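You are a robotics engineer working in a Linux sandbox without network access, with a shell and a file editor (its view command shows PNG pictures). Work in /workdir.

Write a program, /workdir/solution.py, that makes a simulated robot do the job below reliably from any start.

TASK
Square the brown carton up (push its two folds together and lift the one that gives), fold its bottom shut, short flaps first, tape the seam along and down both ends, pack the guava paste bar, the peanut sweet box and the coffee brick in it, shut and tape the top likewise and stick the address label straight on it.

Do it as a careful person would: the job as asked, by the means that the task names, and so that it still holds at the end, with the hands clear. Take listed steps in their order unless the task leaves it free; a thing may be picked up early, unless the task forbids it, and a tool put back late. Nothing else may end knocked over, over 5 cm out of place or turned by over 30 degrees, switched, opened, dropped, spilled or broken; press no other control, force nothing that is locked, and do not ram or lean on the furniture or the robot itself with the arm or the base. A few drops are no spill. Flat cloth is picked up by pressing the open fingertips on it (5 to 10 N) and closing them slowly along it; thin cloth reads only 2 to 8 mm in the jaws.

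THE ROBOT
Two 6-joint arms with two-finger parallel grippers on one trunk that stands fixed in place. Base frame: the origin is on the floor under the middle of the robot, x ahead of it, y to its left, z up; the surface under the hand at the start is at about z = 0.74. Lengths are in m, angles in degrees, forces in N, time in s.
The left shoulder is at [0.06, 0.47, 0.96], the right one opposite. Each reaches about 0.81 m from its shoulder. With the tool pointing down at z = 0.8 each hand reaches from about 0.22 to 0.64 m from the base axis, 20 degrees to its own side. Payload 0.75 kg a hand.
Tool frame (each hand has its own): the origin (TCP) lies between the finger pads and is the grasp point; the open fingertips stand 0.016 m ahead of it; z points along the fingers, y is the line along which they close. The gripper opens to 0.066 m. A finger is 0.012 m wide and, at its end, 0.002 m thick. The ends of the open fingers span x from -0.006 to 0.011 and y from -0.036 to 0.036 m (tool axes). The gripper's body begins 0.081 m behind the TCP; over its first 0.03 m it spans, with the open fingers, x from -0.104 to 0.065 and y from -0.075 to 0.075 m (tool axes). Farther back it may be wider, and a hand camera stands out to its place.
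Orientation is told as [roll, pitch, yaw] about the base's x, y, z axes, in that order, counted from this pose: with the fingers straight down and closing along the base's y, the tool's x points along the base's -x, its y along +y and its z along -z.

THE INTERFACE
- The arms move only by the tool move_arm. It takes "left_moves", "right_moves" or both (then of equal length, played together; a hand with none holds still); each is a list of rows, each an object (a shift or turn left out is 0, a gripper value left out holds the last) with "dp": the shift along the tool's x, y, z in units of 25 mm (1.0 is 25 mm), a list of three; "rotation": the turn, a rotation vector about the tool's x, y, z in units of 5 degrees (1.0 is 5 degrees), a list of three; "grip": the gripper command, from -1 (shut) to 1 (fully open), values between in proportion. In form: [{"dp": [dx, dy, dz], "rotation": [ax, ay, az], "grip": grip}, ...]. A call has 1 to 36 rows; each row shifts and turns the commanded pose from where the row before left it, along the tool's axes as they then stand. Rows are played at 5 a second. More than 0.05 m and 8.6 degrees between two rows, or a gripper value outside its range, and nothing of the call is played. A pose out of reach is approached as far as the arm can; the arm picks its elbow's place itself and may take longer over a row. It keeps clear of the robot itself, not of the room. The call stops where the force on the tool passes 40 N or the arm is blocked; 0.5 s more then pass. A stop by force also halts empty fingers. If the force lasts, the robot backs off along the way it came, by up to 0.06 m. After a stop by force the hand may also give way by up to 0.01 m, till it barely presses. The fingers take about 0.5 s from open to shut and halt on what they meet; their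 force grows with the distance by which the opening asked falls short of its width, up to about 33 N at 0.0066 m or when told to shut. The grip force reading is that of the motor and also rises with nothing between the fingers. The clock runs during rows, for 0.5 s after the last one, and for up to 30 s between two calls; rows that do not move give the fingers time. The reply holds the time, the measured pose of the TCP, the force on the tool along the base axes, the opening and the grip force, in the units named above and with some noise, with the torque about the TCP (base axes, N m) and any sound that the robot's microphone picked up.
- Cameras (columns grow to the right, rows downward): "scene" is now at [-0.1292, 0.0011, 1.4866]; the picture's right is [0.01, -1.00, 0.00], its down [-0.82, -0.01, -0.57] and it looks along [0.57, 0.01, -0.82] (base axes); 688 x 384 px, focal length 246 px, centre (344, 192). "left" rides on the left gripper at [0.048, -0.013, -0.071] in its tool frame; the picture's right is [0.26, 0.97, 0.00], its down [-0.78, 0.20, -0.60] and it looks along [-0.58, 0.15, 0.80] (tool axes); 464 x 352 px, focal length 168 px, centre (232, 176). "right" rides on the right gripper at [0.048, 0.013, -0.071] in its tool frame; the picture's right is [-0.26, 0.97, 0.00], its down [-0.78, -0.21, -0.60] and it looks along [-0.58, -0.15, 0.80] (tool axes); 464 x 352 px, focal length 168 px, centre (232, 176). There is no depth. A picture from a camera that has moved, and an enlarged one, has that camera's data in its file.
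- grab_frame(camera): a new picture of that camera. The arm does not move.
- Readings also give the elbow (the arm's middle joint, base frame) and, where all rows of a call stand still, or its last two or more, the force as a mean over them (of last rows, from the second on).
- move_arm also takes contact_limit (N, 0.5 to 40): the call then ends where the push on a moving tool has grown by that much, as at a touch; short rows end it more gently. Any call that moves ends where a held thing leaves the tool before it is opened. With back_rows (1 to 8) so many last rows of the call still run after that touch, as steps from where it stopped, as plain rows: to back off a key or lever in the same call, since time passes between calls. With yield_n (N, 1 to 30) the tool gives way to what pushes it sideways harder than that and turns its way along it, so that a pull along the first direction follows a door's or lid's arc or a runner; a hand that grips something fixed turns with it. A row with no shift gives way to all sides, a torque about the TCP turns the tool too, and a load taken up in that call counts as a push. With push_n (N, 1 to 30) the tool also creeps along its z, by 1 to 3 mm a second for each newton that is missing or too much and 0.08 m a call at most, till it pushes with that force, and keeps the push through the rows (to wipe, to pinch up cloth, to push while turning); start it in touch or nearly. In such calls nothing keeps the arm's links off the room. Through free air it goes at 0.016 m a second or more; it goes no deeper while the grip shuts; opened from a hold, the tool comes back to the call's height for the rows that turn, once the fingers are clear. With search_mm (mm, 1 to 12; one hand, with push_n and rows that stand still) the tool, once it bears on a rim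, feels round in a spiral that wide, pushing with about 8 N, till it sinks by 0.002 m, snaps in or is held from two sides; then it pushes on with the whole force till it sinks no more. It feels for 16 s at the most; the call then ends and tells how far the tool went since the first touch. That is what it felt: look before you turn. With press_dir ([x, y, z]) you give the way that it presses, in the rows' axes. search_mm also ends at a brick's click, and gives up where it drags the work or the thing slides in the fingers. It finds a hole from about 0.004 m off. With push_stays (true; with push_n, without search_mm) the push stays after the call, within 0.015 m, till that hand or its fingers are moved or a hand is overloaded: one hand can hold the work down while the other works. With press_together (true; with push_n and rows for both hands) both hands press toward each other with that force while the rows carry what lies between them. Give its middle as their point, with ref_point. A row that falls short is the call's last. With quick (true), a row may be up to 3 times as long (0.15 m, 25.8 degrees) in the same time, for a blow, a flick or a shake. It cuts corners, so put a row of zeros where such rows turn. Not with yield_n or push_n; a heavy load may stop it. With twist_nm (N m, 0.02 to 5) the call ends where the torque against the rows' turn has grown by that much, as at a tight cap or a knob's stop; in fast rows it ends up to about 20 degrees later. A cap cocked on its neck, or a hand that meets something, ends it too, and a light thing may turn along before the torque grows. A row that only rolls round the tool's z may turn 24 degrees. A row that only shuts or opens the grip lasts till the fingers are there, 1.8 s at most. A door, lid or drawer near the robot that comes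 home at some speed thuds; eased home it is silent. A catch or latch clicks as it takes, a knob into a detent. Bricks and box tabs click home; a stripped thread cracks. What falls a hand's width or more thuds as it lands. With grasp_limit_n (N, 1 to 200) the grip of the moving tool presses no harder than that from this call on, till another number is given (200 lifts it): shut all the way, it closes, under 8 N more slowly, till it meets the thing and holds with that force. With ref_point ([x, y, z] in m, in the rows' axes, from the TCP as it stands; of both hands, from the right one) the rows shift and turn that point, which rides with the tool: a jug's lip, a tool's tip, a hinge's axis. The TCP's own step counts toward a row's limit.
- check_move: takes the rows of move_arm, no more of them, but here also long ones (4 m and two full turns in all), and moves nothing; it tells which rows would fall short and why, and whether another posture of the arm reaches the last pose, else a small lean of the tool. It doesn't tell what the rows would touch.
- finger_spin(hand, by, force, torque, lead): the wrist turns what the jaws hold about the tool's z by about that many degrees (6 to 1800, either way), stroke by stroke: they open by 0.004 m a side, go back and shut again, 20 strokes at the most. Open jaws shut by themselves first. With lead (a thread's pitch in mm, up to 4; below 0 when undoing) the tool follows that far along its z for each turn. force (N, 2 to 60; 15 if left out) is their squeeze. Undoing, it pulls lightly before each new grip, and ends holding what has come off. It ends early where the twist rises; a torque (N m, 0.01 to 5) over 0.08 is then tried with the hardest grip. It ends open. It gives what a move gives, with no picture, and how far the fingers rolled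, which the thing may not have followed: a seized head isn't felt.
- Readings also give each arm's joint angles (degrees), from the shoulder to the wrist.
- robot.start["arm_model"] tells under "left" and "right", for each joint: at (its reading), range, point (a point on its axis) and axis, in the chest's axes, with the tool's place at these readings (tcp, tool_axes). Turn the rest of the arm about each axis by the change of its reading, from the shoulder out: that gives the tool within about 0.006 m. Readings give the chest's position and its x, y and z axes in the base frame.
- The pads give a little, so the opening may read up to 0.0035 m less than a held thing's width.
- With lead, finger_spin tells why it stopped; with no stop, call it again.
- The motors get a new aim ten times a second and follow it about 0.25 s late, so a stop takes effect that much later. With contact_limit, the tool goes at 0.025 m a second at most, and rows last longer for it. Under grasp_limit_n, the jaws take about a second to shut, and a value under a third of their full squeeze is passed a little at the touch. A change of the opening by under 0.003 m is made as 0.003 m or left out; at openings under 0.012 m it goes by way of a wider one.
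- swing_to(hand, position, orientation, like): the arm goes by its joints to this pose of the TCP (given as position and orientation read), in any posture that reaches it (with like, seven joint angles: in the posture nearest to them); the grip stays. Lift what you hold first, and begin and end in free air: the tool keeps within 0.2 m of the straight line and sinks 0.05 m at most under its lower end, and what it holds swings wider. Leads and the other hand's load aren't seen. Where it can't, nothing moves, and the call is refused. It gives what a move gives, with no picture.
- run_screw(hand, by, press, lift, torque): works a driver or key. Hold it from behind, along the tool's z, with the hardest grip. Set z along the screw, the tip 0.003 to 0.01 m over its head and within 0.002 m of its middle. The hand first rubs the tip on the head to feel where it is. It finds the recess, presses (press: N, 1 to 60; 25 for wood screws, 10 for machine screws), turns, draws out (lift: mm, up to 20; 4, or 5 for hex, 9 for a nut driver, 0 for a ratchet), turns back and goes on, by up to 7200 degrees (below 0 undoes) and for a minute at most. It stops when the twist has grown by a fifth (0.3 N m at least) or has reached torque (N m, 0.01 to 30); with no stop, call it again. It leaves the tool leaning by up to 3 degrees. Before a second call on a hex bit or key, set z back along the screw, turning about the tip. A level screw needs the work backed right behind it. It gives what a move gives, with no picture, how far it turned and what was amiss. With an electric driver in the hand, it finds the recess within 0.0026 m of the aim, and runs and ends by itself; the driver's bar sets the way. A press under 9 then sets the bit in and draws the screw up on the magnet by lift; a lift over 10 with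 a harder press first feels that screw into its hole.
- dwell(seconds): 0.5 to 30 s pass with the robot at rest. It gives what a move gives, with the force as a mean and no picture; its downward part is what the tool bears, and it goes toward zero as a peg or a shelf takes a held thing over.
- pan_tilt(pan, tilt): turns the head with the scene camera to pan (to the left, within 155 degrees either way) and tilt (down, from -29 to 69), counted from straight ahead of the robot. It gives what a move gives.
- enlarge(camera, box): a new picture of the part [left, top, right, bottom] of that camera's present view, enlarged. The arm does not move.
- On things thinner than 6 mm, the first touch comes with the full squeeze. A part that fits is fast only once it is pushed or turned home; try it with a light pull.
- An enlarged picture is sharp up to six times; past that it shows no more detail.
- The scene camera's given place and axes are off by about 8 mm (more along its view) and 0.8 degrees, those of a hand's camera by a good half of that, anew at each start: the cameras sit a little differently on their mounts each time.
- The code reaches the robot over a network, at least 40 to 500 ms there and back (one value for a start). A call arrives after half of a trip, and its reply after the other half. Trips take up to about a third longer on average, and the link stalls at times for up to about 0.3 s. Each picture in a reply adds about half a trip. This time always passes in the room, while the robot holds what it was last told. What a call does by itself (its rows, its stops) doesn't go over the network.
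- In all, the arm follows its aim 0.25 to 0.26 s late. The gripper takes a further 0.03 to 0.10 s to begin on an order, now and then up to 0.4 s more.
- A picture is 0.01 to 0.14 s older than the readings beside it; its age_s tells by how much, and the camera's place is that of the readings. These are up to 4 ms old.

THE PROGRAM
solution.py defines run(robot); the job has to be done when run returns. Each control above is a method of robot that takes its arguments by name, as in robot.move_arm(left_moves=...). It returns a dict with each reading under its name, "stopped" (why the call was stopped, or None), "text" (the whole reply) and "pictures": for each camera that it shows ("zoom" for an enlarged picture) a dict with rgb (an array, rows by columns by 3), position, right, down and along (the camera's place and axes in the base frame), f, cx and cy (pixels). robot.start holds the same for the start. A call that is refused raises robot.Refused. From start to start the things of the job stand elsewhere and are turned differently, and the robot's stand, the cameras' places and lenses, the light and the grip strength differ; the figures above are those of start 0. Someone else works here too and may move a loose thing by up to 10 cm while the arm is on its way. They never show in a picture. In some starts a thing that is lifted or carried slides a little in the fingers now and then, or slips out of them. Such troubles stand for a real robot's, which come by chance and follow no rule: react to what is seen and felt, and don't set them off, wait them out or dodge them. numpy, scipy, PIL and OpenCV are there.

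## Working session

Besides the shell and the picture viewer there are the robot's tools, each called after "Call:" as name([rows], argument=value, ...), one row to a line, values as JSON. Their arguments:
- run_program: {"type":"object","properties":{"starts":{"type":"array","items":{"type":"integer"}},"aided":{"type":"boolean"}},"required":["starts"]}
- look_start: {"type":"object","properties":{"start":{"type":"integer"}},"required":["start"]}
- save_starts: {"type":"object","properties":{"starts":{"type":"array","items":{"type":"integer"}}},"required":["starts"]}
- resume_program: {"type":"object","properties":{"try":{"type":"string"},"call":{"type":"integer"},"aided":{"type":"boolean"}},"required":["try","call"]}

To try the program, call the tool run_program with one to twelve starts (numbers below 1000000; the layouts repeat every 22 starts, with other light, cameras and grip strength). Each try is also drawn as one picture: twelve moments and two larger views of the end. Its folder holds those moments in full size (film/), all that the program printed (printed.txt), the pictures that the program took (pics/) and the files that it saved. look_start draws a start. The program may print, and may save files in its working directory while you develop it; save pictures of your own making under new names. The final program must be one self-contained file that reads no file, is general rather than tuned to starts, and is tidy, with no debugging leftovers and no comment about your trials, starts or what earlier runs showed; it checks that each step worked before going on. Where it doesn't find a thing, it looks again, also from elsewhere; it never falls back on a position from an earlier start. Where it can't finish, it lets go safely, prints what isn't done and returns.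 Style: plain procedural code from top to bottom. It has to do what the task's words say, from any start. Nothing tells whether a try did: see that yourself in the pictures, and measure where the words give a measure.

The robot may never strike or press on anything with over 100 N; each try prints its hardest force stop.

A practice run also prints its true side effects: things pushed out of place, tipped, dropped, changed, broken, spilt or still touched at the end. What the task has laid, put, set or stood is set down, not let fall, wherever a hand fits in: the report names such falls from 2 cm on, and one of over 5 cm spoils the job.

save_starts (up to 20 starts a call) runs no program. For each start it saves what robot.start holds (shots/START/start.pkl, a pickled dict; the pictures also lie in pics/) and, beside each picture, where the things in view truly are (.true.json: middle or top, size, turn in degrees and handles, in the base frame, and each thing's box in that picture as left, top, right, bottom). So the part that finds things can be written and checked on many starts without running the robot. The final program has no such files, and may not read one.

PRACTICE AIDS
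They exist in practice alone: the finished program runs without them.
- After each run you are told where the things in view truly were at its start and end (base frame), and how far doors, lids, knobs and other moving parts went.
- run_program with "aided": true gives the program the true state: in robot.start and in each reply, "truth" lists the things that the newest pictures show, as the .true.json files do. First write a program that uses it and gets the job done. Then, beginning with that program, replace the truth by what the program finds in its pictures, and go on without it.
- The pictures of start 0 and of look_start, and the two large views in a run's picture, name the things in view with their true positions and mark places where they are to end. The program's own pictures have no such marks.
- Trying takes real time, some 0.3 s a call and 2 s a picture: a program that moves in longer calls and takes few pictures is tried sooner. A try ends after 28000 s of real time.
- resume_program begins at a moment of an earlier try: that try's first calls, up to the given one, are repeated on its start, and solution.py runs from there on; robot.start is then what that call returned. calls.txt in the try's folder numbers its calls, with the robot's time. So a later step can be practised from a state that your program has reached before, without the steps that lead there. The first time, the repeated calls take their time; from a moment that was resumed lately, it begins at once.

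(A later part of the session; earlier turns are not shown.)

```bash
cd /workdir/dev; cat cam.py see.py cal.py things.py sq.py
```

```text
# ---------------------------------------------------------------- cameras

def posed(P, offset, mount):
    """The picture with its camera's true place and axes, given the joints' offsets and the cameras' seats on their mounts."""
    camera, q, eye, C = P['told']
    eye, C = eye + C @ mount[camera][:3], C @ turned(mount[camera][3:])
    if camera in HANDS:
        (p, R), (true_p, true_R) = forward(camera, q), forward(camera, q + offset[camera])
        eye, C = true_p + true_R @ R.T @ (eye - p), true_R @ R.T @ C
    return {**P, 'eye': eye, 'C': C}


def view(P, camera):
    q = read_joints(camera) - S['offset'][camera] if camera in HANDS else None
    return posed({'rgb': np.ascontiguousarray(P['rgb']), 'f': P['f'], 'middle': V(P['cx'], P['cy']) - 0.5,
                  'told': (camera, q, V(*P['position']), np.stack([P['right'], P['down'], P['along']], 1))}, S['offset'], S['mount'])


def project(P, points):
    d = (points - P['eye']) @ P['C']
    return P['middle'] + P['f'] * d[..., :2] / np.maximum(d[..., 2:], 0.01)


def rays(P, pixels):
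    return np.insert((pixels - P['middle']) / P['f'], 2, 1, axis=-1) @ P['C'].T


def land(P, pixels, point, normal=Z):
    """Where the rays through some pixels meet a plane."""
    d = rays(P, pixels)
    return P['eye'] + d * ((point - P['eye']) @ normal / (d @ normal))[..., None]


def sample(P, values, points):
    """The values that a map of the picture has along rows of points."""
    return cv2.remap(values, project(P, points).astype('f'), None, cv2.INTER_LINEAR)


def picture(camera):
    P = view(take(S['robot'].grab_frame(camera=camera))['pictures'][camera], camera)
    S['whole'][camera] = P, now(camera) if camera in HANDS else None
    return P


def close_up(point, span, camera='scene'):
    """An enlarged picture of what lies round a point, about `span` metres wide."""
    P, pose = S['whole'][camera]
    if camera in HANDS:
        p, R = now(camera)
        point = pose[0] + pose[1] @ R.T @ (point - p)
    size = V(*P['rgb'].shape[1::-1])
    half = size / 2 * min(1, P['f'] * span / np.linalg.norm(point - P['eye']) / size[0])
    c = np.clip(project(P, point), half, size - half)
    return view(take(S['robot'].enlarge(camera=camera, box=[*map(float, c - half), *map(float, c + half)]))['pictures']['zoom'], camera)


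# ---------------------------------------------------------------- finding things

def colours(P):
    """For each colour of interest, a map that is 1 where it shows, -1 where it does not, and 0 where it may be hidden."""
    hue, sat, val = cv2.split(cv2.cvtColor(cv2.GaussianBlur(P['rgb'].astype('f') / 255, (0, 0), 0.8), cv2.COLOR_RGB2HSV))
    warm = (hue > 17) & (hue < 50)
    shows = {'brown': warm & (sat > 0.3) & (sat <= 0.7), 'orange': warm & (sat > 0.7), 'amber': warm & (sat > 0.4),
             'white': (sat < 0.12) & (val > 0.55),
             'red': ((hue < 10) | (hue > 335)) & (sat > 0.45), 'green': (hue > 60) & (hue < 175) & (sat > 0.3)}
    hidden = (val < 0.09) | (val < 0.45) & (sat * val < 0.05)
    result = {name: np.where(cv2.morphologyEx(mask.astype(np.uint8), cv2.MORPH_CLOSE, np.ones((7, 7))), 1.0, -1.0) for name, mask in shows.items()}
    result['brown'][shows['orange'] | shows['red'] | shows['green'] | shows['white']] = 0
    return {name: (values * ~hidden).astype('f') for name, values in result.items()}


def block(low, high):
    return V(*[(x, y, z) for x in (low[0], high[0]) for y in (low[1], high[1]) for z in (low[2], high[2])])


def drum(x, y, radius, *heights):
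    return V(*[V(x, y, z) + radius * along(a) for z in heights for a in range(0, 360, 12)])


def placed(parts, p, R):
    return [(colour, p + points @ R.T) for colour, points in parts]


def paint(P, parts):
    """Where each colour of a thing should show. Its parts are convex, and later ones cover earlier ones."""
    canvas, names = np.zeros(P['rgb'].shape[:2], np.uint8), sorted({colour for colour, _ in parts})
    for colour, points in parts:
        outline = cv2.convexHull(np.clip(16 * project(P, points), -1e5, 1e5).astype(np.int32))
        cv2.fillConvexPoly(canvas, outline, 1 + names.index(colour), shift=4)
    return {colour: cv2.inRange(canvas, 1 + k, 1 + k) for k, colour in enumerate(names)}


def maps(P):
    if 'maps' not in P:
        P['maps'] = colours(P)
    return P['maps']


def support(P, parts):
    """Pixels that bear a thing out, less those that speak against it."""
    return sum(cv2.mean(maps(P)[colour], mask)[0] * cv2.countNonZero(mask) for colour, mask in paint(P, parts).items())


def shares(pictures, parts):
    """How much of a thing is in sight, how much of that has the thing's colour, and how much of what lies round it."""
    inside, around = [], []
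    for P in pictures:
        for colour, mask in paint(P, parts).items():
            inside.append(maps(P)[colour][mask > 0])
            around.append(maps(P)[colour][cv2.dilate(mask, np.ones((25, 25))) > cv2.dilate(mask, np.ones((9, 9)))])
    inside, around = np.concatenate(inside), np.concatenate(around)
    return np.count_nonzero(inside) / (len(inside) + 1), *(np.sum(v > 0) / (np.count_nonzero(v) + 1) for v in (inside, around))


def fit(pictures, shape, guess, steps, trust=0.0):
    """The figures with which a shape covers its colours best; `trust` holds them to the guess."""
    def misfit(x):
        return trust * x @ x - sum(support(P, shape(*(guess + x * steps))) for P in pictures)
    x = np.zeros(len(steps))
    for size in (1, -0.4, 0.15):
        simplex = x + size * np.eye(len(x) + 1, len(x), -1)
        x = minimize(misfit, x, method='Nelder-Mead', options={'initial_simplex': simplex, 'xatol': 0.01, 'fatol': 5}).x
    return guess + x * steps


def search(P, shape, turns, side):
    """The best of these turns and the best place for a thing, trying each patch of its colour on that side of the table."""
    colour = shape(0, 0, *turns[0])[-1][0]
    _, _, stats, patches = cv2.connectedComponentsWithStats((maps(P)[colour] > 0).astype(np.uint8))
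    guesses = []
    for turn in turns:
        middle = shape(0, 0, *turn)[-1][1].mean(0)
        guesses += [V(*(p - middle)[:2], *turn) for p in land(P, patches[1:][stats[1:, 4] > 40], middle)
                    if 0.2 < p[0] < 0.85 and abs(p[1]) < 0.65 and side * p[1] >= 0]
    return guesses and [max(guesses, key=lambda g: support(P, shape(*g)))]


# ---------------------------------------------------------------- calibration on the leaflet

LEAFLET, FACING = V(0.76, 0, 0.87), V(0.87, 0, -0.5)
VIEWS = [(-5, -5, 135, 100, 50, -20), (-5, 5, 130, 90, 70, -130), (45, 20, 55, -25, 85, -135), (55, -10, 125, -70, 50, -100),
         (55, -10, 125, -80, 35, -30), (52, 20, 110, -90, 50, 115), (35, 15, 50, 20, 75, 135)]


def grey(P):
    return cv2.cvtColor(P['rgb'], cv2.COLOR_RGB2GRAY)


def warp(image, H, size):
    return cv2.warpPerspective(image, H, size, flags=cv2.INTER_CUBIC | cv2.WARP_INVERSE_MAP)


def detail(image):
    image = np.log(image.astype('f') + 20)
    return np.clip(128 + 220 * (cv2.GaussianBlur(image, (0, 0), 1.3) - cv2.GaussianBlur(image, (0, 0), 6)), 0, 255).astype(np.uint8)


def same_print(A, B):
    """Pixels of two pictures that show the same points of the leaflet, or None."""
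    a, b, size = grey(A), grey(B), A['rgb'].shape[1::-1]
    square = V((0, 0), (1, 0), (0, 1), (1, 1)) * 200 + 100
    H = cv2.findHomography(square + 150, project(B, land(A, square, LEAFLET, FACING)))[0]
    sift = cv2.SIFT_create()
    ka, da = sift.detectAndCompute(cv2.GaussianBlur(a, (0, 0), 1), None)
    kb, db = sift.detectAndCompute(warp(b, H, (size[0] + 300, size[1] + 300)), None)
    if min(len(ka), len(kb)) < 20:
        return None
    good = [m for m, other in cv2.BFMatcher().knnMatch(da, db, k=2) if m.distance < 0.8 * other.distance]
    pa, pb = V(*[ka[m.queryIdx].pt for m in good]), V(*[kb[m.trainIdx].pt for m in good])
    corners = cv2.goodFeaturesToTrack(detail(a), 250, 0.05, 10, blockSize=9)
    clear = cv2.erode((cv2.medianBlur(b, 11) > 35).astype(np.uint8), np.ones((5, 5)), borderValue=0)
    for tolerance in (3, 1, 1):
        G, fits = cv2.findHomography(pa, pb, cv2.RANSAC, tolerance) if len(pa) > 20 else (None, None)
        if G is None or fits.sum() < 20:
            return None
        found = pa[fits[:, 0] > 0], cv2.perspectiveTransform(pb[fits[:, 0] > 0][None], H)[0]
        H = H @ G
        free = cv2.erode(warp(clear, H, size), np.ones((25, 25)))[tuple(corners[:, 0, ::-1].astype(int).T)] > 0
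        moved, tracked, error = cv2.calcOpticalFlowPyrLK(detail(a), detail(warp(b, H, size)), corners, None, maxLevel=1)
        keep = free & (tracked[:, 0] > 0) & (error[:, 0] < 22)
        pa, pb = corners[keep, 0], moved[keep, 0]
    return found


def adjust(sightings):
    """Find the joint offsets and camera seats with which all pairs of pictures agree. Returns the miss in pixels."""
    spread = np.r_[[0.008, 0.008, 0.015, 0.8, 0.8, 0.8], [0.2, 30, 30], [2, 0.5, 0.5, 4, 3, 3, 0.004, 0.004, 0.006, 0.5, 0.5, 0.5] * 2]
    def unpack(x):
        scene, sheet, *arms = np.split(x * spread, (6, 9, 15, 21, 27))
        return sheet, dict(zip(HANDS, arms[::2])), dict(zip(HANDS, arms[1::2]), scene=scene)
    def misses(x):
        sheet, *errors = unpack(x)
        plane = LEAFLET + sheet[0] * X, turned(V(0, *sheet[1:])) @ FACING
        return np.concatenate([(project(posed(B, *errors), land(posed(A, *errors), a, *plane)) - b).ravel() * 4 / np.sqrt(len(a))
                               for A, B, a, b in sightings])
    x = np.zeros(len(spread))
    for loss in ('linear', 'soft_l1'):
        x = least_squares(lambda x: np.r_[misses(x), x], x, loss=loss, max_nfev=30).x
    _, S['offset'], S['mount'] = unpack(x)
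    return np.median(np.abs(misses(x)))


def calibrate():
    """Learn where the hands and cameras truly are, by looking at the leaflet from many postures."""
    take(S['robot'].pan_tilt(pan=0, tilt=45))
    park(*HANDS)
    for camera in S['mount']:
        picture(camera)
    reference, sightings = close_up(LEAFLET, 0.76), []
    for q in VIEWS:
        glide({h: q * SENSE[h] for h in HANDS})
        wait(0.5)
        for P in [close_up(LEAFLET, 0.7, h) for h in HANDS]:
            pair = same_print(reference, P)
            if pair:
                sightings.append((reference, P, *pair))
    glide({h: PARK * SENSE[h] for h in HANDS})
    require(len(sightings) >= 6 and adjust(sightings) < 0.5, 'the cameras do not agree about the leaflet'); calibrated(sightings)
    park(*HANDS)


# ---------------------------------------------------------------- the things' shapes

GOODS = {'guava paste bar': ('red', V(0.11, 0.055, 0.038), 3.0), 'peanut sweet box': ('orange', V(0.125, 0.056, 0.038), 1.6),
         'coffee brick': ('green', V(0.13, 0.057, 0.042), 2.0)}
GUN = [('orange', drum(0.0355, 0.011, 0.052, -0.024, 0.024)), ('red', drum(0.0355, 0.011, 0.036, 0.026)),
       ('red', block((-0.153, -0.0268, -0.014), (-0.025, -0.0078, 0.014)))]
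BAND = [('amber', np.r_[drum(0.1415, -0.0505, 0.0125, -0.024, 0.024), drum(0.087, 0.015, 0, -0.024, 0.024)])]
LABEL = [('white', block((-0.057, -0.038, 0), (0.057, 0.038, 0)))]
INVERTED, UPRIGHT, GUN_LEVEL, FEEDER = 0.187, 0.1025, 0.769, 0.815


def flat_on(parts, z):
    """A shape for fit(): the parts, lying level at the height z."""
    return lambda x, y, yaw: placed(parts, V(x, y, z), rot(Z, yaw))


def ware(name):
    colour, size, _ = GOODS[name]
    return flat_on([(colour, block(-size / 2, size / 2))], TABLE + size[2] / 2)


def tube(x, y, yaw, angle=2):
    """The carton lying on its front wall, whose middle is at x, y, with the side walls raised by the angle."""
    up = 0.17 * rot(X, -angle) @ -Y
    ring = [V(0, e, z) + k * up for e in (-0.1225, 0.1225) for k in (0, 1) for z in (0.001, 0.007)]
    return placed([('brown', V(*[p + u * X for p in ring for u in (-0.135, 0.135)]))], V(x, y, TABLE), rot(Z, yaw))


def carton(rim, short, near, far):
    """The standing carton, with its short flaps and its near and far long flap bent in by these angles."""
    parts = []
    for s, long in ((-1, near), (1, far)):
        parts.append(block((-0.082, -0.002, 0), (0.082, 0.002, 0.085)) @ rot(X, s * short).T + V(0, s * 0.1215, rim - 0.003))
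        parts.append(block((-0.002, -0.118, 0), (0.002, 0.118, 0.085)) @ rot(Y, -s * long).T + V(s * 0.0865, 0, rim))
    parts.append(block((-0.0885, -0.1235, 0), (0.0885, 0.1235, rim)))
    return flat_on([('brown', points) for points in parts], TABLE)


def confirm(shape, guess, span, camera='scene'):
    """The figures of a thing that should be near the guess, from an enlarged picture; None if it isn't there."""
    P = close_up(shape(*guess)[-1][1].mean(0), span, camera)
    x = fit([P], shape, guess, V(0.008, 0.008, 4, 8)[:len(guess)])
    visible, coloured, spilt = shares([P], shape(*x)); seen(P, shape, guess, x, camera, visible, coloured, spilt)
    return x if visible > 0.4 and coloured > (0.92 if shape(*x)[0][0] == 'brown' else 0.77) else None


def find(what, shape, turns, side, span):
    """Look for a thing on the table: with the head, and failing that with the hands from several places."""
    spots = [(x, s * y) for x, y in ((0.36, 0.35), (0.46, 0.45), (0.34, 0.2), (0.3, 0.55)) for s in ([side] if side else (1, -1))]
    for spot in [None, None] + spots:
        camera = 'scene'
        if spot:
            camera = HANDS[spot[1] < 0]
            swing(camera, (V(*spot, 1.08), DOWN))
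            wait(0.5)
        for guess in search(picture(camera), shape, [np.atleast_1d(turn) for turn in turns], side):
            x = confirm(shape, guess, span, camera)
            x = x if x is None else confirm(shape, x, span, camera)
            if x is not None:
                return x
        withdraw()
    raise Trouble('the %s is nowhere to be seen' % what)


def find_ware(name):
    return find(name, ware(name), range(0, 180, 15), 1, 0.4)


def find_gun():
    return find('tape gun', flat_on(GUN, GUN_LEVEL), range(-180, 180, 10), -1, 0.7)


def standing():
    """The shape of the standing carton, as far as it has been folded."""
    return carton(S['rim'], S['short'], S['near'], S['far'])


def find_carton():
    """The middle and turn of the standing carton."""
    x = confirm(standing(), S['carton'], 0.8)
    S['carton'] = x = find('carton', standing(), S['carton'][2] + np.arange(-45, 46, 15), 0, 0.8) if x is None else x
    return V(*x[:2], TABLE), x[2]


def stays(shape, x, span, camera='scene'):
    """Make sure, with the hands close to a thing, that it has not been moved. Returns where it is seen."""
    again = confirm(shape, x, span, camera)
    if again is None or np.linalg.norm((again - x)[:2]) > 0.015 or abs(again[2] - x[2]) > 6:
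        raise Trouble('something was moved while the hand was on its way')
    return again


# ---------------------------------------------------------------- squaring

MIDDLE = V(0.42, 0.0, TABLE)


def both(value):
    return dict.fromkeys(HANDS, value)


def outline(parts):
    """Points along the edges of a thing, as seen from above."""
    hulls = [cv2.convexHull(points[:, :2].astype('f'))[:, 0] for _, points in parts]
    return np.concatenate([np.linspace(hull, np.roll(hull, 1, 0), 1 + 48 // len(hull)).reshape(-1, 2) for hull in hulls])


def room(x, others):
    """How far other things are from the flat carton, and how far from the fingers that will square it."""
    points = (others - x[:2]) @ rot(Z, x[2])[:2, :2]
    def gap(low, high):
        d = np.maximum(low - points, points - high)
        return (np.linalg.norm(np.maximum(d, 0), axis=1) + np.minimum(d.max(1), 0)).min()
    return gap(V(-0.135, -0.293), V(0.135, 0.123)), min(gap(V(-0.022, 0), V(0.022, 0.17)), gap(V(-0.055, -0.325), V(0.075, 0)))


def best_place(x, others):
    """The nearest place to which the flat carton can be slid so that the fingers have room and the arms reach well."""
    def merit(goal):
        brushes = min(room(x + (goal - x) * t, others)[0] for t in (0.5, 1)) - min(room(x, others)[0], 0.005)
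        return (min(room(goal, others)[1], 0.008) + 2 * min(brushes, 0) - 0.001 * max(abs(goal[2]) - 10, 0)
                - 0.03 * np.linalg.norm((goal - x) * (1, 1, 0.003)) - 0.003 * np.any(goal != x))
    return max([x] + [V(a, x[1] + b, yaw) for a in np.arange(0.375, max(x[0], 0.39), 0.015)
                      for b in np.arange(-0.06, 0.061, 0.01) for yaw in (-10, -5, 0, 5, 10)], key=merit)


def slide_flat(start, goal):
    """Slide the flat carton with the fingertips on it."""
    def hands(x, z):
        return {h: poke(V(*x[:2], TABLE + z) + v * along(x[2] + 90), -SIDE[h] * 50, 20) for h, v in zip(HANDS, (0.08, -0.23))}
    for h in HANDS:
        swing(h, hands(start, 0.15)[h])
    move(**hands(start, 0.05), grips=both(-1))
    stays(tube, start, 0.9)
    move(**hands(start, 0.028), speed=0.05)
    learn(*HANDS)
    move(**hands(start, 0.01), speed=0.04, push=both(-7 * Z), hold=2); sh('onflat',*HANDS,a=True)
    drag = {h: 2 * unit(hands(goal, 0)[h][0] - hands(start, 0)[h][0]) - 7 * Z for h in HANDS}
    move(**hands(start + 0.15 * (goal - start), 0.01), speed=0.03, push=drag)
    move(**hands(goal, 0.01), speed=0.04, hold=2); sh('slid',*HANDS,a=True)
    move(**hands(goal, 0.03), speed=0.05, push=both(0 * Z))
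    move(**hands(goal, 0.15))


def stop_pose(c, yaw, tilt, out=0.0, up=0.0):
    """The left hand's shut fingers against the left fold of the lying carton."""
    u = along(yaw)
    return tip(c + (0.124 + out) * along(yaw + 90) + (0.002 + up) * Z, frame(rot(u, -tilt) @ -Z, u))


def hook_pose(c, yaw, angle, out=0.0, up=0.0):
    """The right hand's open jaws at the right fold, when that is raised by the angle."""
    u, v = along(yaw), along(yaw + 90)
    roll, tilt, lean, under = (np.interp(angle, (0, 14, 55, 90), k) for k in (
        (-75, -75, 0, 0), (20, 20, 28, 28), (-5, -5, 10, 15), (0.012, 0.012, 0.028, 0.031)))
    R = rot(Z, yaw + roll) @ rot(X, tilt) @ DOWN @ rot(Y, -lean)
    fold = c - 0.12 * v + 0.0035 * Z + 0.17 * rot(u, -angle) @ -v
    inward = np.interp(angle, (14, 55, 65, 90, 125), (-0.005, 0.014, 0.01, -0.0035, -0.024))
    return tip(fold + (0.0035 - under + up) * Z + (inward - out) * v + 0.034 * R[:, 1], R)


def find_flat():
    """Find the flat carton, and slide it to where there is room to square it."""
    others = outline(flat_on(GUN, 0)(*find_gun()) + [part for name in GOODS for part in ware(name)(*find_ware(name))])
    for slides in range(3):
        x = find('carton', tube, range(-40, 41, 10), 0, 0.9)
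        goal = best_place(x, others); tell('room', x, room(x, others), goal, room(goal, others))
        if slides == 2 or np.linalg.norm((goal - x) * (1, 1, 0.002)) < 0.008:
            return x
        slide_flat(x, goal)


def open_up(x):
    """Push the folds together and lift the right one, till the walls stand upright in the middle of the table."""
    def squeeze(f, left, right):
        return {'left': -f * along(yaw + 90) - left * Z, 'right': f * along(yaw + 90) - right * Z}
    def span():
        (p, R), (q, Q) = now('left'), now('right')
        return np.linalg.norm(p + TIP * R[:, 2] - q - Q @ V(0, -0.034, TIP))
    start = c, yaw = V(*x[:2], TABLE), x[2]
    swing('left', stop_pose(c, yaw, 10, 0.012, 0.15))
    swing('right', hook_pose(c, yaw, 2, 0.01, 0.15))
    move(stop_pose(c, yaw, 10, 0.012, 0.07), hook_pose(c, yaw, 2, 0.01, 0.07), grips={'left': -1, 'right': 1})
    stays(tube, x, 0.9)
    move(stop_pose(c, yaw, 10, 0.012, 0.022), hook_pose(c, yaw, 2, 0.01, 0.022), speed=0.05)
    learn(*HANDS)
    move(stop_pose(c, yaw, 15, 0.012, 0.004), hook_pose(c, yaw, 2, 0.01, 0.004), speed=0.04, push_n=4, hold=5); sh('table',*HANDS); snap('table',c-0.08*Y)
    move(stop_pose(c, yaw, 27, 0, 0.004), hook_pose(c, yaw, 2, 0, 0.004), speed=0.02, push_n=4, push=squeeze(4, 0, 0), hold=2)
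    move(stop_pose(c, yaw, 27, 0, 0.004), hook_pose(c, yaw, 2, 0, 0.004), push=squeeze(18, 2, 0), hold=4); sh('squeezed',*HANDS,a=True)
    flat = span()
    for angle, f, t in ((7, 18, 0), (14, 18, 0), (24, 14, 0), (36, 11, 0.1), (50, 10, 0.3), (62, 9, 0.7), (72, 8, 1)):
        c, yaw = start[0] + t * (MIDDLE - start[0]), start[1] * (1 - t)
        up = np.interp(angle, (36, 62), (0, 0.03))
        move(stop_pose(c, yaw, 27 + 25 * t, 0.002 * t - up / np.tan(np.radians(angle)), 0.004 + up), hook_pose(c, yaw, angle, 0, 0.004),
             speed=0.07, push=squeeze(f, 2 - 2 * t, 0)); tell(angle, round(1000*flat), round(1000*(flat-span())), T.get('left wall',{}).get('now'))
        if angle == 36 and not 0.008 < flat - span() < 0.04:
            move([stop_pose(c, yaw, 27, 0, 0.004)], [hook_pose(c, yaw, a, 0, 0.004) for a in (24, 14, 4)], speed=0.07, push=squeeze(4, 0, 0))
            move(stop_pose(c, yaw, 15, 0.012, 0.01), hook_pose(c, yaw, 2, 0.01, 0.01), speed=0.04, push=both(0 * Z))
            raise Trouble('the carton does not open')
    for f in (5, 7, 9, 11):
        move(stop_pose(c, yaw, 55, 0.002, 0.034), hook_pose(c, yaw, 90), speed=0.06, push=squeeze(f, 0, 2)); sh('upright%d'%f,*HANDS,a=True)
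        if (lag('right') - lag('left')) @ Y < 0:
            break
    go('right', S['goal']['right'], push_n=13, press_dir=list(S['goal']['right'][1].T @ -Z), hold=7); sh('press',*HANDS,a=True)
    go('left', [stop_pose(c, yaw, 55, 0.02, 0.04), stop_pose(c, yaw, 50, 0.04, 0.09), stop_pose(c, yaw, 40, 0.15, 0.15)], push=0 * Z)


def overbend():
    """With the right hand on the carton's upper corner, lean the walls so far over that they spring back to square."""
    def leaning(angle, tilt=8):
        R = rot(X, tilt) @ DOWN @ rot(Y, -20)
        return tip(finger + 0.17 * (rot(X, -angle) @ -Y - Z) - 0.034 * R[:, 1], R)
    p, R = now('right')
    finger = p + R @ V(0, 0.034, TIP)
    settle('right', -13 * Z)
    go('right', [leaning(95, 18), leaning(104)], push_n=12, speed=0.04)
    settle('right', -11 * Z)
    go('right', [leaning(a) for a in (111, 118, 125, 132)], speed=0.05, push=-3 * Z, hold=30); sh('over','right',a=True)
    go('right', [leaning(a) for a in (115, 105, 95)], speed=0.05, push=0 * Z)
    shift('right', V(0, -0.02, 0.06))
    shift('right', V(0, -0.15, 0.03))


def square():
    open_up(find_flat())
    overbend()
    x = find('carton', tube, [(yaw, angle) for yaw in (-15, 0, 15) for angle in (2, 30, 60, 90)], 0, 0.8); sh('square',a=True)
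    require(75 < x[3] < 105, 'the carton does not stay square')
    return x
```

```bash
cd /workdir/dev; cat turn.py flap.py tape.py
```

```text
# ---------------------------------------------------------------- standing the carton up, moving it and turning it over

SQUARE_ON, TAPING = V(0.42, 0.0, 0), V(0.41, -0.04, 63)


def stand(x):
    """Take the lying carton between level hands and stand it on its top flaps."""
    def hands(t, gap, reach=0.1235):
        pitch, yaw = 90 * t, x[2] * (1 - t)
        a, v = np.radians(pitch), along(yaw + 90)
        middle = c + t * (MIDDLE - c) + (0.136 * np.sin(a) + 0.0885 * np.cos(a) + gap) * Z
        point, up = middle + rot(v, pitch) @ (0.04 * Z) + 0.0022 * (x[3] - 90) * v, -rot(v, pitch - 45) @ Z
        return {h: tip(point + SIDE[h] * reach * v, frame(-SIDE[h] * v, np.cross(-SIDE[h] * v, up))) for h in HANDS}
    def clamped(*way, **options):
        move(**{h: [hands(*w)[h] for w in way] for h in HANDS}, push_n=10, press_together=True,
             push={h: -10 * SIDE[h] * along(x[2] * (1 - way[-1][0]) + 90) for h in HANDS}, **options); sh('clamp',*HANDS,a=True)
        require(0.26 < np.linalg.norm(now('left')[0] - now('right')[0]) < 0.295, 'the carton is not between the hands')
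    c = V(*x[:2], TABLE)
    for h in HANDS:
        swing(h, hands(0, 0.17, 0.22)[h], V(0, 0, 0, SIDE[h] * 80, 0, 0))
    move(**hands(0, 0.03, 0.165), grips=both(0.8))
    stays(tube, x, 0.8)
    move(**hands(0, 0, 0.145), speed=0.05, hold=1)
    learn(*HANDS)
    move(**hands(0, 0, 0.128), speed=0.04, hold=1)
    clamped((0, 0), speed=0.005, hold=8)
    clamped((0, 0.025), speed=0.04)
    clamped(*[(k / 6, 0.025) for k in range(1, 7)], speed=0.06, turn=25); snap('stand')
    clamped((1, -0.002), speed=0.03, hold=2)
    for h in HANDS:
        settle(h, -10 * SIDE[h] * Y)
    move(**{h: back(now(h), 0.015) for h in HANDS}, push=both(0 * Z), speed=0.02)
    move(**hands(1, 0.1, 0.26))
    S.update(carton=SQUARE_ON, rim=INVERTED, short=0, near=0, far=0)
    find_carton()


def cage(x, diagonal, out):
    """Both hands' open jaws round opposite corners of the carton; on diagonal 1 the left hand has the farther one."""
    poses = {}
    for h in HANDS:
        n, e = diagonal * SIDE[h] * along(x[2]), SIDE[h] * along(x[2] + 90)
        tilt, ease = (56, 0.2) if diagonal == SIDE[h] else (46, 0.3)
        azimuth = heading(-n - e) + 18 * diagonal - ease * x[2]
        corner, across = V(*x[:2], TABLE + 0.082) + (0.0885 + out) * n + (0.1235 + out) * e, along(azimuth + 90)
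        poses[h] = poke(corner - 0.033 * (abs(across @ n) * n + abs(across @ e) * e), azimuth, tilt)
    return poses


def drawn_back(poses, d):
    return {h: back(pose, d) for h, pose in poses.items()}


def carry(goal):
    """Slide and turn the standing carton to the goal, unless it is there. Returns its middle and turn."""
    def spare(diagonal):
        return min(0, *[margin(h, pose) + 2 for h, pose in drawn_back(cage(start, diagonal, 0.01), 0.12).items()])
    for _ in range(5):
        found, start = find_carton(), S['carton']
        if np.linalg.norm((goal - start)[:2]) < 0.018 and abs(goal[2] - start[2]) < 6:
            return found
        diagonal = max((1, -1), key=spare)
        end = goal if diagonal > 0 else V(0.405, 0, 0)
        for h, pose in drawn_back(cage(start, diagonal, 0.01), 0.12).items():
            swing(h, pose)
        move(**drawn_back(cage(start, diagonal, 0.01), 0.06), grips=both(1))
        stays(standing(), start, 0.8)
        move(**cage(start, diagonal, 0.01), speed=0.05)
        learn(*HANDS)
        move(**{h: [cage(x, diagonal, 0.004)[h] for x in np.linspace(start, end, 7)] for h in HANDS}, speed=0.06, hold=1)
        S['carton'] = end
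        arrive(*HANDS); sh('carried',*HANDS,a=True)
        move(**drawn_back(cage(end, diagonal, 0.01), 0.12))
    raise Trouble('the carton does not go where it should')


def flip():
    """Turn the taped carton over about its diagonal, with open jaws wedged on two opposite corners."""
    def hands(middle, height, diagonal, turn, slant, out=0.0):
        poses = {}
        for h, roll in (('left', turn - 18), ('right', 180 - turn)):
            R = aim(diagonal + 90 * (1 + SIDE[h]), 90, roll) @ rot(Y, slant * np.sign(np.cos(np.radians(roll))))
            poses[h] = tip(middle + height * Z + SIDE[h] * (0.1226 + out) * along(diagonal), R)
        return poses
    def carried(*way, **options):
        move(**{h: [hands(*w)[h] for w in way] for h in HANDS}, push={h: -8.5 * SIDE[h] * along(way[-1][2]) for h in HANDS}, **options); sh('flip',*HANDS,a=True)
        require(abs((lag('left') - lag('right')) @ along(way[-1][2])) < 0.04, 'the carton is not between the hands')
    m, yaw = carry(TAPING)
    ready = hands(m, 0.105, yaw + 60, 0, 38, 0.012)
    for h, near in (('left', np.zeros(6)), ('right', V(0, 0, 0, 55, 0, 60))):
        swing(h, back(ready[h], 0.13), near)
    move(**drawn_back(ready, 0.05), grips=both(1), speed=0.1)
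    stays(standing(), S['carton'], 0.8)
    move(**ready, speed=0.04)
    learn(*HANDS)
    move(**hands(m, 0.105, yaw + 60, 0, 38, 0.003), speed=0.03)
    carried((m, 0.105, yaw + 60, 0, 38), hold=8); snap('caged')
    carried((m, 0.14, yaw + 60, 0, 34), speed=0.04)
    carried((MIDDLE, 0.2, 112, 0, 0), speed=0.06, turn=25)
    carried(*[(MIDDLE, 0.2, 112, a, 0) for a in range(30, 181, 30)], turn=30); snap('flipped')
    carried((MIDDLE, 0.12, 120, 180, 34), speed=0.06, turn=25)
    carried((MIDDLE, 0.08, 120, 180, 38), speed=0.03, hold=2)
    move(**hands(MIDDLE, 0.08, 120, 180, 38, 0.012), push=both(0 * Z), speed=0.01)
    withdraw()
    S.update(carton=SQUARE_ON, rim=UPRIGHT, short=0, near=0, far=0)
    find_carton()


# ---------------------------------------------------------------- flaps

def fold_short():
    """Fold both short flaps in at once, so far that they stay down."""
    def hands(angle, lift=0.0):
        a = np.radians(angle)
        e, z = 0.122 - 0.048 * np.sin(a) + 0.005 * np.cos(a), rim - 0.003 + 0.048 * np.cos(a) + 0.005 * np.sin(a) + lift
        return {h: poke(m + SIDE[h] * e * t + z * Z, yaw - SIDE[h] * 90, np.interp(angle, (0, 90, 135), (55, 38, 29))) for h in HANDS}
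    def way(*angles):
        return {h: [hands(a)[h] for a in angles] for h in HANDS}
    (m, yaw), rim = carry(SQUARE_ON), S['rim']
    t = along(yaw + 90)
    for h, pose in hands(-40, 0.03).items():
        swing(h, back(pose, 0.08))
    move(**hands(-40, 0.03), grips=both(-1), grasp_limit_n=200)
    stays(standing(), S['carton'], 0.8)
    move(**hands(-18), speed=0.05)
    learn(*HANDS)
    move(**way(0, 15, 30, 45), speed=0.06, push={h: -3 * SIDE[h] * t - 2 * Z for h in HANDS})
    move(**way(60, 75, 90, 105), speed=0.06, push=both(-5 * Z))
    move(**way(120, 138), speed=0.05, push={h: 4 * SIDE[h] * t - 5 * Z for h in HANDS}, hold=30); sh('short',*HANDS,a=True)
    folded = all(abs(lag(h)[2]) < 0.018 for h in HANDS)
    move(**way(120, 100, 80), speed=0.08, push=both(0 * Z))
    move(**drawn_back(S['goal'], 0.13)); sh('shorts',a=True)
    S['short'] = 84 if rim == INVERTED else 77
    require(folded, 'the short flaps do not go down')


def start_long():
    """Pinch the near long flap at both ends, and bend it over the short flaps, which the inner fingers hold down."""
    def hands(lean, inset=0.083, up=0.0):
        turn = rot(along(yaw + 90), lean)
        return {h: tip(m - 0.0867 * along(yaw) + SIDE[h] * inset * along(yaw + 90) + S['rim'] * Z + up * turn @ Z,
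                       turn @ aim(yaw - SIDE[h] * 90, 45)) for h in HANDS}
    m, yaw = carry(SQUARE_ON)
    for h, pose in hands(0, 0.21, 0.12).items():
        swing(h, pose, V(0, 0, 0, -60 * SIDE[h], 0, 0))
    move(**hands(0, 0.15, 0.06), grips=both(0.3))
    stays(standing(), S['carton'], 0.8)
    move(**hands(0, 0.092, 0.025), speed=0.06)
    learn(*HANDS)
    move(**hands(0, 0.085, 0.016), grips=both(-0.65), speed=0.03, hold=2)
    move(**hands(0, 0.083, -0.001), speed=0.03, push=both(-4 * Z))
    move(**hands(0, 0.083, -0.001), grips=both(-1), hold=3); sh('pinch',*HANDS,a=True)
    pinched = all(0.0012 < width(h) < 0.01 for h in HANDS)
    if pinched:
        move(**hands(40), turn=20)
        move(**hands(58), turn=20, push=both(0 * Z)); sh('leant',*HANDS,a=True)
        wait(5)
        move(**hands(27, 0.083, 0.003), turn=25)
        S.update(short=84, near=26)
    move(**hands(27 * pinched, 0.086, 0.008), grips=both(-0.2), speed=0.02, hold=3, push=both(0 * Z))
    move(**hands(27 * pinched, 0.11, 0.03), speed=0.05)
    move(**hands(27 * pinched, 0.19, 0.075), speed=0.1); sh('started',a=True)
    withdraw()
    require(pinched, 'the long flap is not between the fingers')


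def fold_long():
    """Fold both long flaps in at once, pushing as hard as it takes. They would jam on short flaps that stand too high."""
    def turn(h, angle):
        return rot(along(yaw + 90), -SIDE[h] * np.interp(angle, (0, 60, 90), (S['far' if h == 'left' else 'near'] * 0.8, 60, 90)))
    def inward(h, angle):
        return turn(h, angle) @ (-SIDE[h] * along(yaw))
    def hands(angle, out=0.0):
        return {h: poke(m + SIDE[h] * 0.087 * along(yaw) + S['rim'] * Z + np.interp(angle, (45, 90), (0.073, 0.062)) * turn(h, angle) @ Z
                        - (0.005 + out) * inward(h, angle), azimuth, 55) for h, azimuth in zip(HANDS, (-100, 88))}
    def folds(angle):
        nonlocal f
        for _ in range(4):
            move(**hands(angle), speed=0.03, hold=1, push={h: f * inward(h, angle) for h in HANDS}); sh('fold%d f%.0f'%(angle,f),*HANDS,a=True)
            short = sum(lag(h) @ inward(h, angle) for h in HANDS)
            f = np.clip(f + np.clip(short / sum(give(h, inward(h, angle)) for h in HANDS), -3, 4), 3, 20)
            if short < 0.012:
                return True
    if S['short'] < 80:
        start_long()
    (m, yaw), f = carry(TAPING), 4
    for h, pose in drawn_back(hands(0, 0.05), 0.08).items():
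        swing(h, pose)
    move(**hands(0, 0.04), grips=both(-1))
    stays(standing(), S['carton'], 0.8)
    move(**hands(0, 0.013), speed=0.05)
    learn(*HANDS)
    if not all(folds(angle) for angle in (12, 22, 30, 38, 48, 60, 75, 90)):
        move(**hands(0, 0.02), speed=0.06, push=both(0 * Z))
        S['short'] = 77
        raise Trouble('the long flaps are stuck')
    wait(6)
    move(**{h: [hands(a, 0.003)[h] for a in (75, 60, 45, 30)] for h in HANDS}, speed=0.06, push=both(0 * Z))
    S.update(near=52, far=52)
    withdraw(); sh('longs',a=True)


# ---------------------------------------------------------------- taping

ROLLER, HANDLE = V(0.1415, -0.0505, 0), V(-0.047, -0.017, -0.006)


def gun_hold(slant):
    """The tool's axes in the gun's, with the fingers at that slant to the handle."""
    return rot(Y, -slant) @ DOWN @ rot(Z, 180)


def gun_pose(roller, yaw, lean):
    """The hand's pose that stands the gun on its roller there, with the handle leaning ahead along the seam."""
    x = rot(along(yaw), -lean) @ -Z
    R = np.stack([x, np.cross(-along(yaw), x), -along(yaw)], 1) @ S['gun'][1].T
    return roller - R @ S['gun'][0], R


def held_gun(*x):
    """The gun's origin and axes in the tool's, when it sits that far from its usual place."""
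    G = turned(V(*x[3:])) @ gun_hold(47).T
    return V(*x[:3]) - G @ HANDLE, G


def note_gun(x):
    origin, G = held_gun(*x)
    S['gun'] = origin + G @ ROLLER, G
    bear('right', 4.5, origin + G @ V(0.02, 0, 0), S['gun'][0])


def holds_gun():
    return 0.012 < width('right') < 0.03


def see_gun():
    """See how the gun sits in the hand."""
    def shape(*x):
        origin, G = held_gun(*x)
        return placed(BAND + GUN, p + R @ origin, R @ G)
    p, R = now('right')
    pictures = [picture('right'), close_up(p - 0.05 * Z, 0.55)]
    x = fit(pictures, shape, np.zeros(6), V(0.005, 0.002, 0.005, 2, 4, 2), trust=100); tell('gun', x * ([1000] * 3 + [1] * 3), shares(pictures, shape(*x))); fitted(pictures, shape(*x))
    require(holds_gun() and shares(pictures, shape(*x))[1] > 0.65, 'the tape gun is not in the hand')
    note_gun(x)
    require(np.linalg.norm(x[:3]) < 0.016 and x[4] > -10, 'the tape gun has slid in the fingers')


def gun_grasp(x, z, slant, point=HANDLE):
    return V(*x[:2], GUN_LEVEL + z) + rot(Z, x[2]) @ point, rot(Z, x[2]) @ gun_hold(slant)


def roller():
    p, R = now('right')
    return p + R @ S['gun'][0]


def take_gun():
    def over(z):
        return gun_grasp(x, z, 20)
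    x = find_gun()
    swing('right', over(0.14), V(0, 0, 0, 0, 0, -130))
    go('right', over(0.045), grip=0.5, hold=1)
    learn('right')
    x = stays(flat_on(GUN, GUN_LEVEL), x, 0.6, 'right')
    go('right', over(0), speed=0.06)
    grip('right', -1, grasp_limit_n=200); sh('shut','right')
    if not holds_gun():
        grip('right', 0.6)
        raise Trouble('the tape gun is not between the fingers')
    S.setdefault('gun place', x)
    note_gun(np.zeros(6))
    go('right', over(0.17), speed=0.08)


def lay_gun():
    """Lift the gun clear of the carton and lay it back, nose first; it pivots in the fingers till it lies flat."""
    def over(z):
        return gun_grasp(S['gun place'], z, 28, ROLLER - S['gun'][1].T @ S['gun'][0])
    (p, R), at = now('right'), roller()
    high = TABLE + INVERTED + 0.035
    go('right', [(p + max(high - at[2], 0) * Z, R), (p + V(0.45, -0.25, high) - at, R)], speed=0.1, push=0 * Z)
    go('right', [over(0.22), over(0.13)], speed=0.15)
    learn('right')
    go('right', over(0.015), speed=0.06)
    go('right', over(0.015), push_n=7, press_dir=list(over(0)[1].T @ -Z), hold=10); sh('laid','right')
    bear('right')
    grip('right', 0.6)
    go('right', back(S['goal']['right'], 0.03), speed=0.05)
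    shift('right', 0.12 * Z)


def hold_seam():
    """Press both long flaps shut with the left hand's fingers astride the seam."""
    def fingers(z):
        return poke(m + 0.07 * along(yaw + 90) + (S['rim'] + z) * Z, yaw - 90, 48)
    m, yaw = find_carton()
    swing('left', fingers(0.14), V(0, 0, 0, -90, 0, 90))
    go('left', fingers(0.075), grip=1)
    arrive('left')
    go('left', fingers(0.018), speed=0.05, push=-12 * Z)
    go('left', fingers(0.008), speed=0.02, grip=0.3, push=-16 * Z)
    press('left', 20); sh('held','left',a=True)


def find_seam():
    """The middle and turn of the shut carton, put right by the dark line between its flaps where that shows."""
    def darkness(x):
        line = m + x[0] * along(yaw) + (S['rim'] + 0.002) * Z + np.outer(np.linspace(-0.115, 0.03, 50), along(yaw + x[1] + 90))
        left, middle, right = sample(P, light, V(*[line + d * along(yaw) for d in (-0.003, 0, 0.003)]))
        return np.clip(np.minimum(left, right) - middle, 0, 0.4).mean()
    x = confirm(carton(S['rim'], 90, 90, 90), S['carton'], 0.8)
    require(x is not None, 'the carton has shifted')
    m, yaw = V(*x[:2], TABLE), x[2]
    P = close_up(m + S['rim'] * Z, 0.4)
    light = np.log(grey(P).astype('f') + 10)
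    best = max(((n, turn) for n in np.arange(-0.012, 0.012, 0.0005) for turn in np.arange(-4, 4, 0.4)), key=darkness); tell('seam', V(*best), darkness(best))
    return (m + best[0] * along(yaw), yaw + best[1]) if darkness(best) > 0.15 else (m, yaw)


def run_tape():
    """Roll a strip up the far wall, along the seam and down the near wall, and cut it there."""
    def at(e, z, lean, n=0.003):
        return gun_pose(m + e * along(yaw + 90) + n * along(yaw) + (rim + 0.002 + z) * Z, yaw, lean)
    def roll(way, push, speed=0.025, **options):
        """Returns whether tape was heard to come off the roll."""
        go('right', [at(*w) for w in way], speed=speed, push=push, **options); rolled(way[-1], m, yaw, rim, S['r'].get('heard'))
        return 'rip' in S['r'].get('heard', '')
    def roll_on(*places):
        for e in places:
            for newtons in (10, 12, 14):
                if roll([(e, 0.012, 0)], 2 * t - 12 * Z, 0.035, push_n=newtons, press_dir=list(at(e, 0, 0)[1].T @ -Z), hold=1):
                    break
            require(abs(roller()[2] - TABLE - rim - 0.014) < 0.014, 'the roller is not on the carton')
    def anchor(z):
        return poke(m + 0.058 * along(yaw) - 0.02 * t + (rim + z) * Z, -100, 50)
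    (m, yaw), rim = find_carton(), S['rim']
    go('right', [at(-0.18, 0.19 - rim, 10, -0.19), at(-0.18, 0.125 - rim, 3, -0.19)], speed=0.12, turn=25)
    learn('right')
    hold_seam()
    m, yaw = find_seam()
    t, end = along(yaw + 90), 0.1355
    see_gun(); rolled((-0.18,0.125-rim,3), m, yaw, rim)
    go('right', [at(-0.18, 0.125 - rim, 3, -0.1), at(-0.17, -0.04, 3), at(-0.155, -0.06, 3)], speed=0.08)
    arrive('right')
    stuck = [roll([(-end + 0.01, -0.053, 3)], 5 * t + 2 * Z, hold=2), roll([(-end + 0.012, -0.033, 3)], 6 * t + 2 * Z)]
    require(any(stuck), 'the tape does not stick to the far end')
    roll([(-end + 0.012, -0.012, 3)], 6 * t + 2 * Z)
    roll([(-end + 0.002, 0.01, 3), (-end + 0.008, 0.02, 3), (-0.1, 0.016, 0)], 0 * t)
    roll_on(-0.1, -0.08, -0.06, -0.04, -0.02)
    S.update(short=90, near=90, far=90)
    p, R = S['goal']['left']
    go('left', [(p + 0.05 * Z, R), (p + V(0, 0.16, 0.08), R)], push=0 * Z)
    swing('left', back(anchor(0.05), 0.08))
    roll_on(0, 0.02, 0.04, 0.06)
    go('left', anchor(0.03), grip=0.4)
    learn('left')
    go('left', anchor(0.004), speed=0.04, push=-10 * Z)
    press('left', 20)
    roll_on(0.08, 0.1)
    roll([(0.104, 0.036, 0)], 1 * t, 0.03)
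    roll([(0.135, 0.034, 40), (0.148, 0.022, 52), (0.148, -0.016, 52)], 1 * t, 0.04)
    S['cmd']['right'] = S['cmd']['right'][0] - lag('right') * Z, S['cmd']['right'][1]
    roll([(0.146, -0.028, 52)], 0 * t)
    for z in (-0.03, -0.05):
        for newtons in (4.5, 6.5):
            if roll([(end - 0.007, z, 52)], -newtons * t, hold=1):
                break
    for lean in (44, 38, 32):
        roll([(end - 0.008, -0.05, lean)], -5 * t, turn=12)
    roll([(end + 0.012, -0.045, 45), (end + 0.015, 0.0, 52), (0.13, 0.035, 55)], 0 * t, 0.05)


def taped():
    """Whether the tape's stronger colour shows against the bare card all along the seam and down the near wall."""
    m, yaw = find_carton()
    t, top = along(yaw + 90), m + (S['rim'] + 0.002) * Z
    P = close_up(top - 0.03 * Z, 0.55); keep('taped',P)
    line = V(*[top + e * t for e in np.linspace(-0.11, 0.11, 12)], *[top + 0.1235 * t - z * Z for z in (0.012, 0.03)])
    strength = cv2.cvtColor(cv2.GaussianBlur(P['rgb'].astype('f') / 255, (0, 0), 1), cv2.COLOR_RGB2HSV)[..., 1]
    left, middle, right = sample(P, strength, V(*[line + d * along(yaw) for d in (-0.045, 0, 0.045)])); tell('tape', middle - np.maximum(left, right))
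    return np.all(middle - np.maximum(left, right) > 0.1)


def tape():
    carry(TAPING)
    withdraw()
    take_gun()
    try:
        run_tape()
    finally:
        if holds_gun():
            lay_gun()
    withdraw()
    require(taped(), 'the tape is not all along the seam and down both ends')
```

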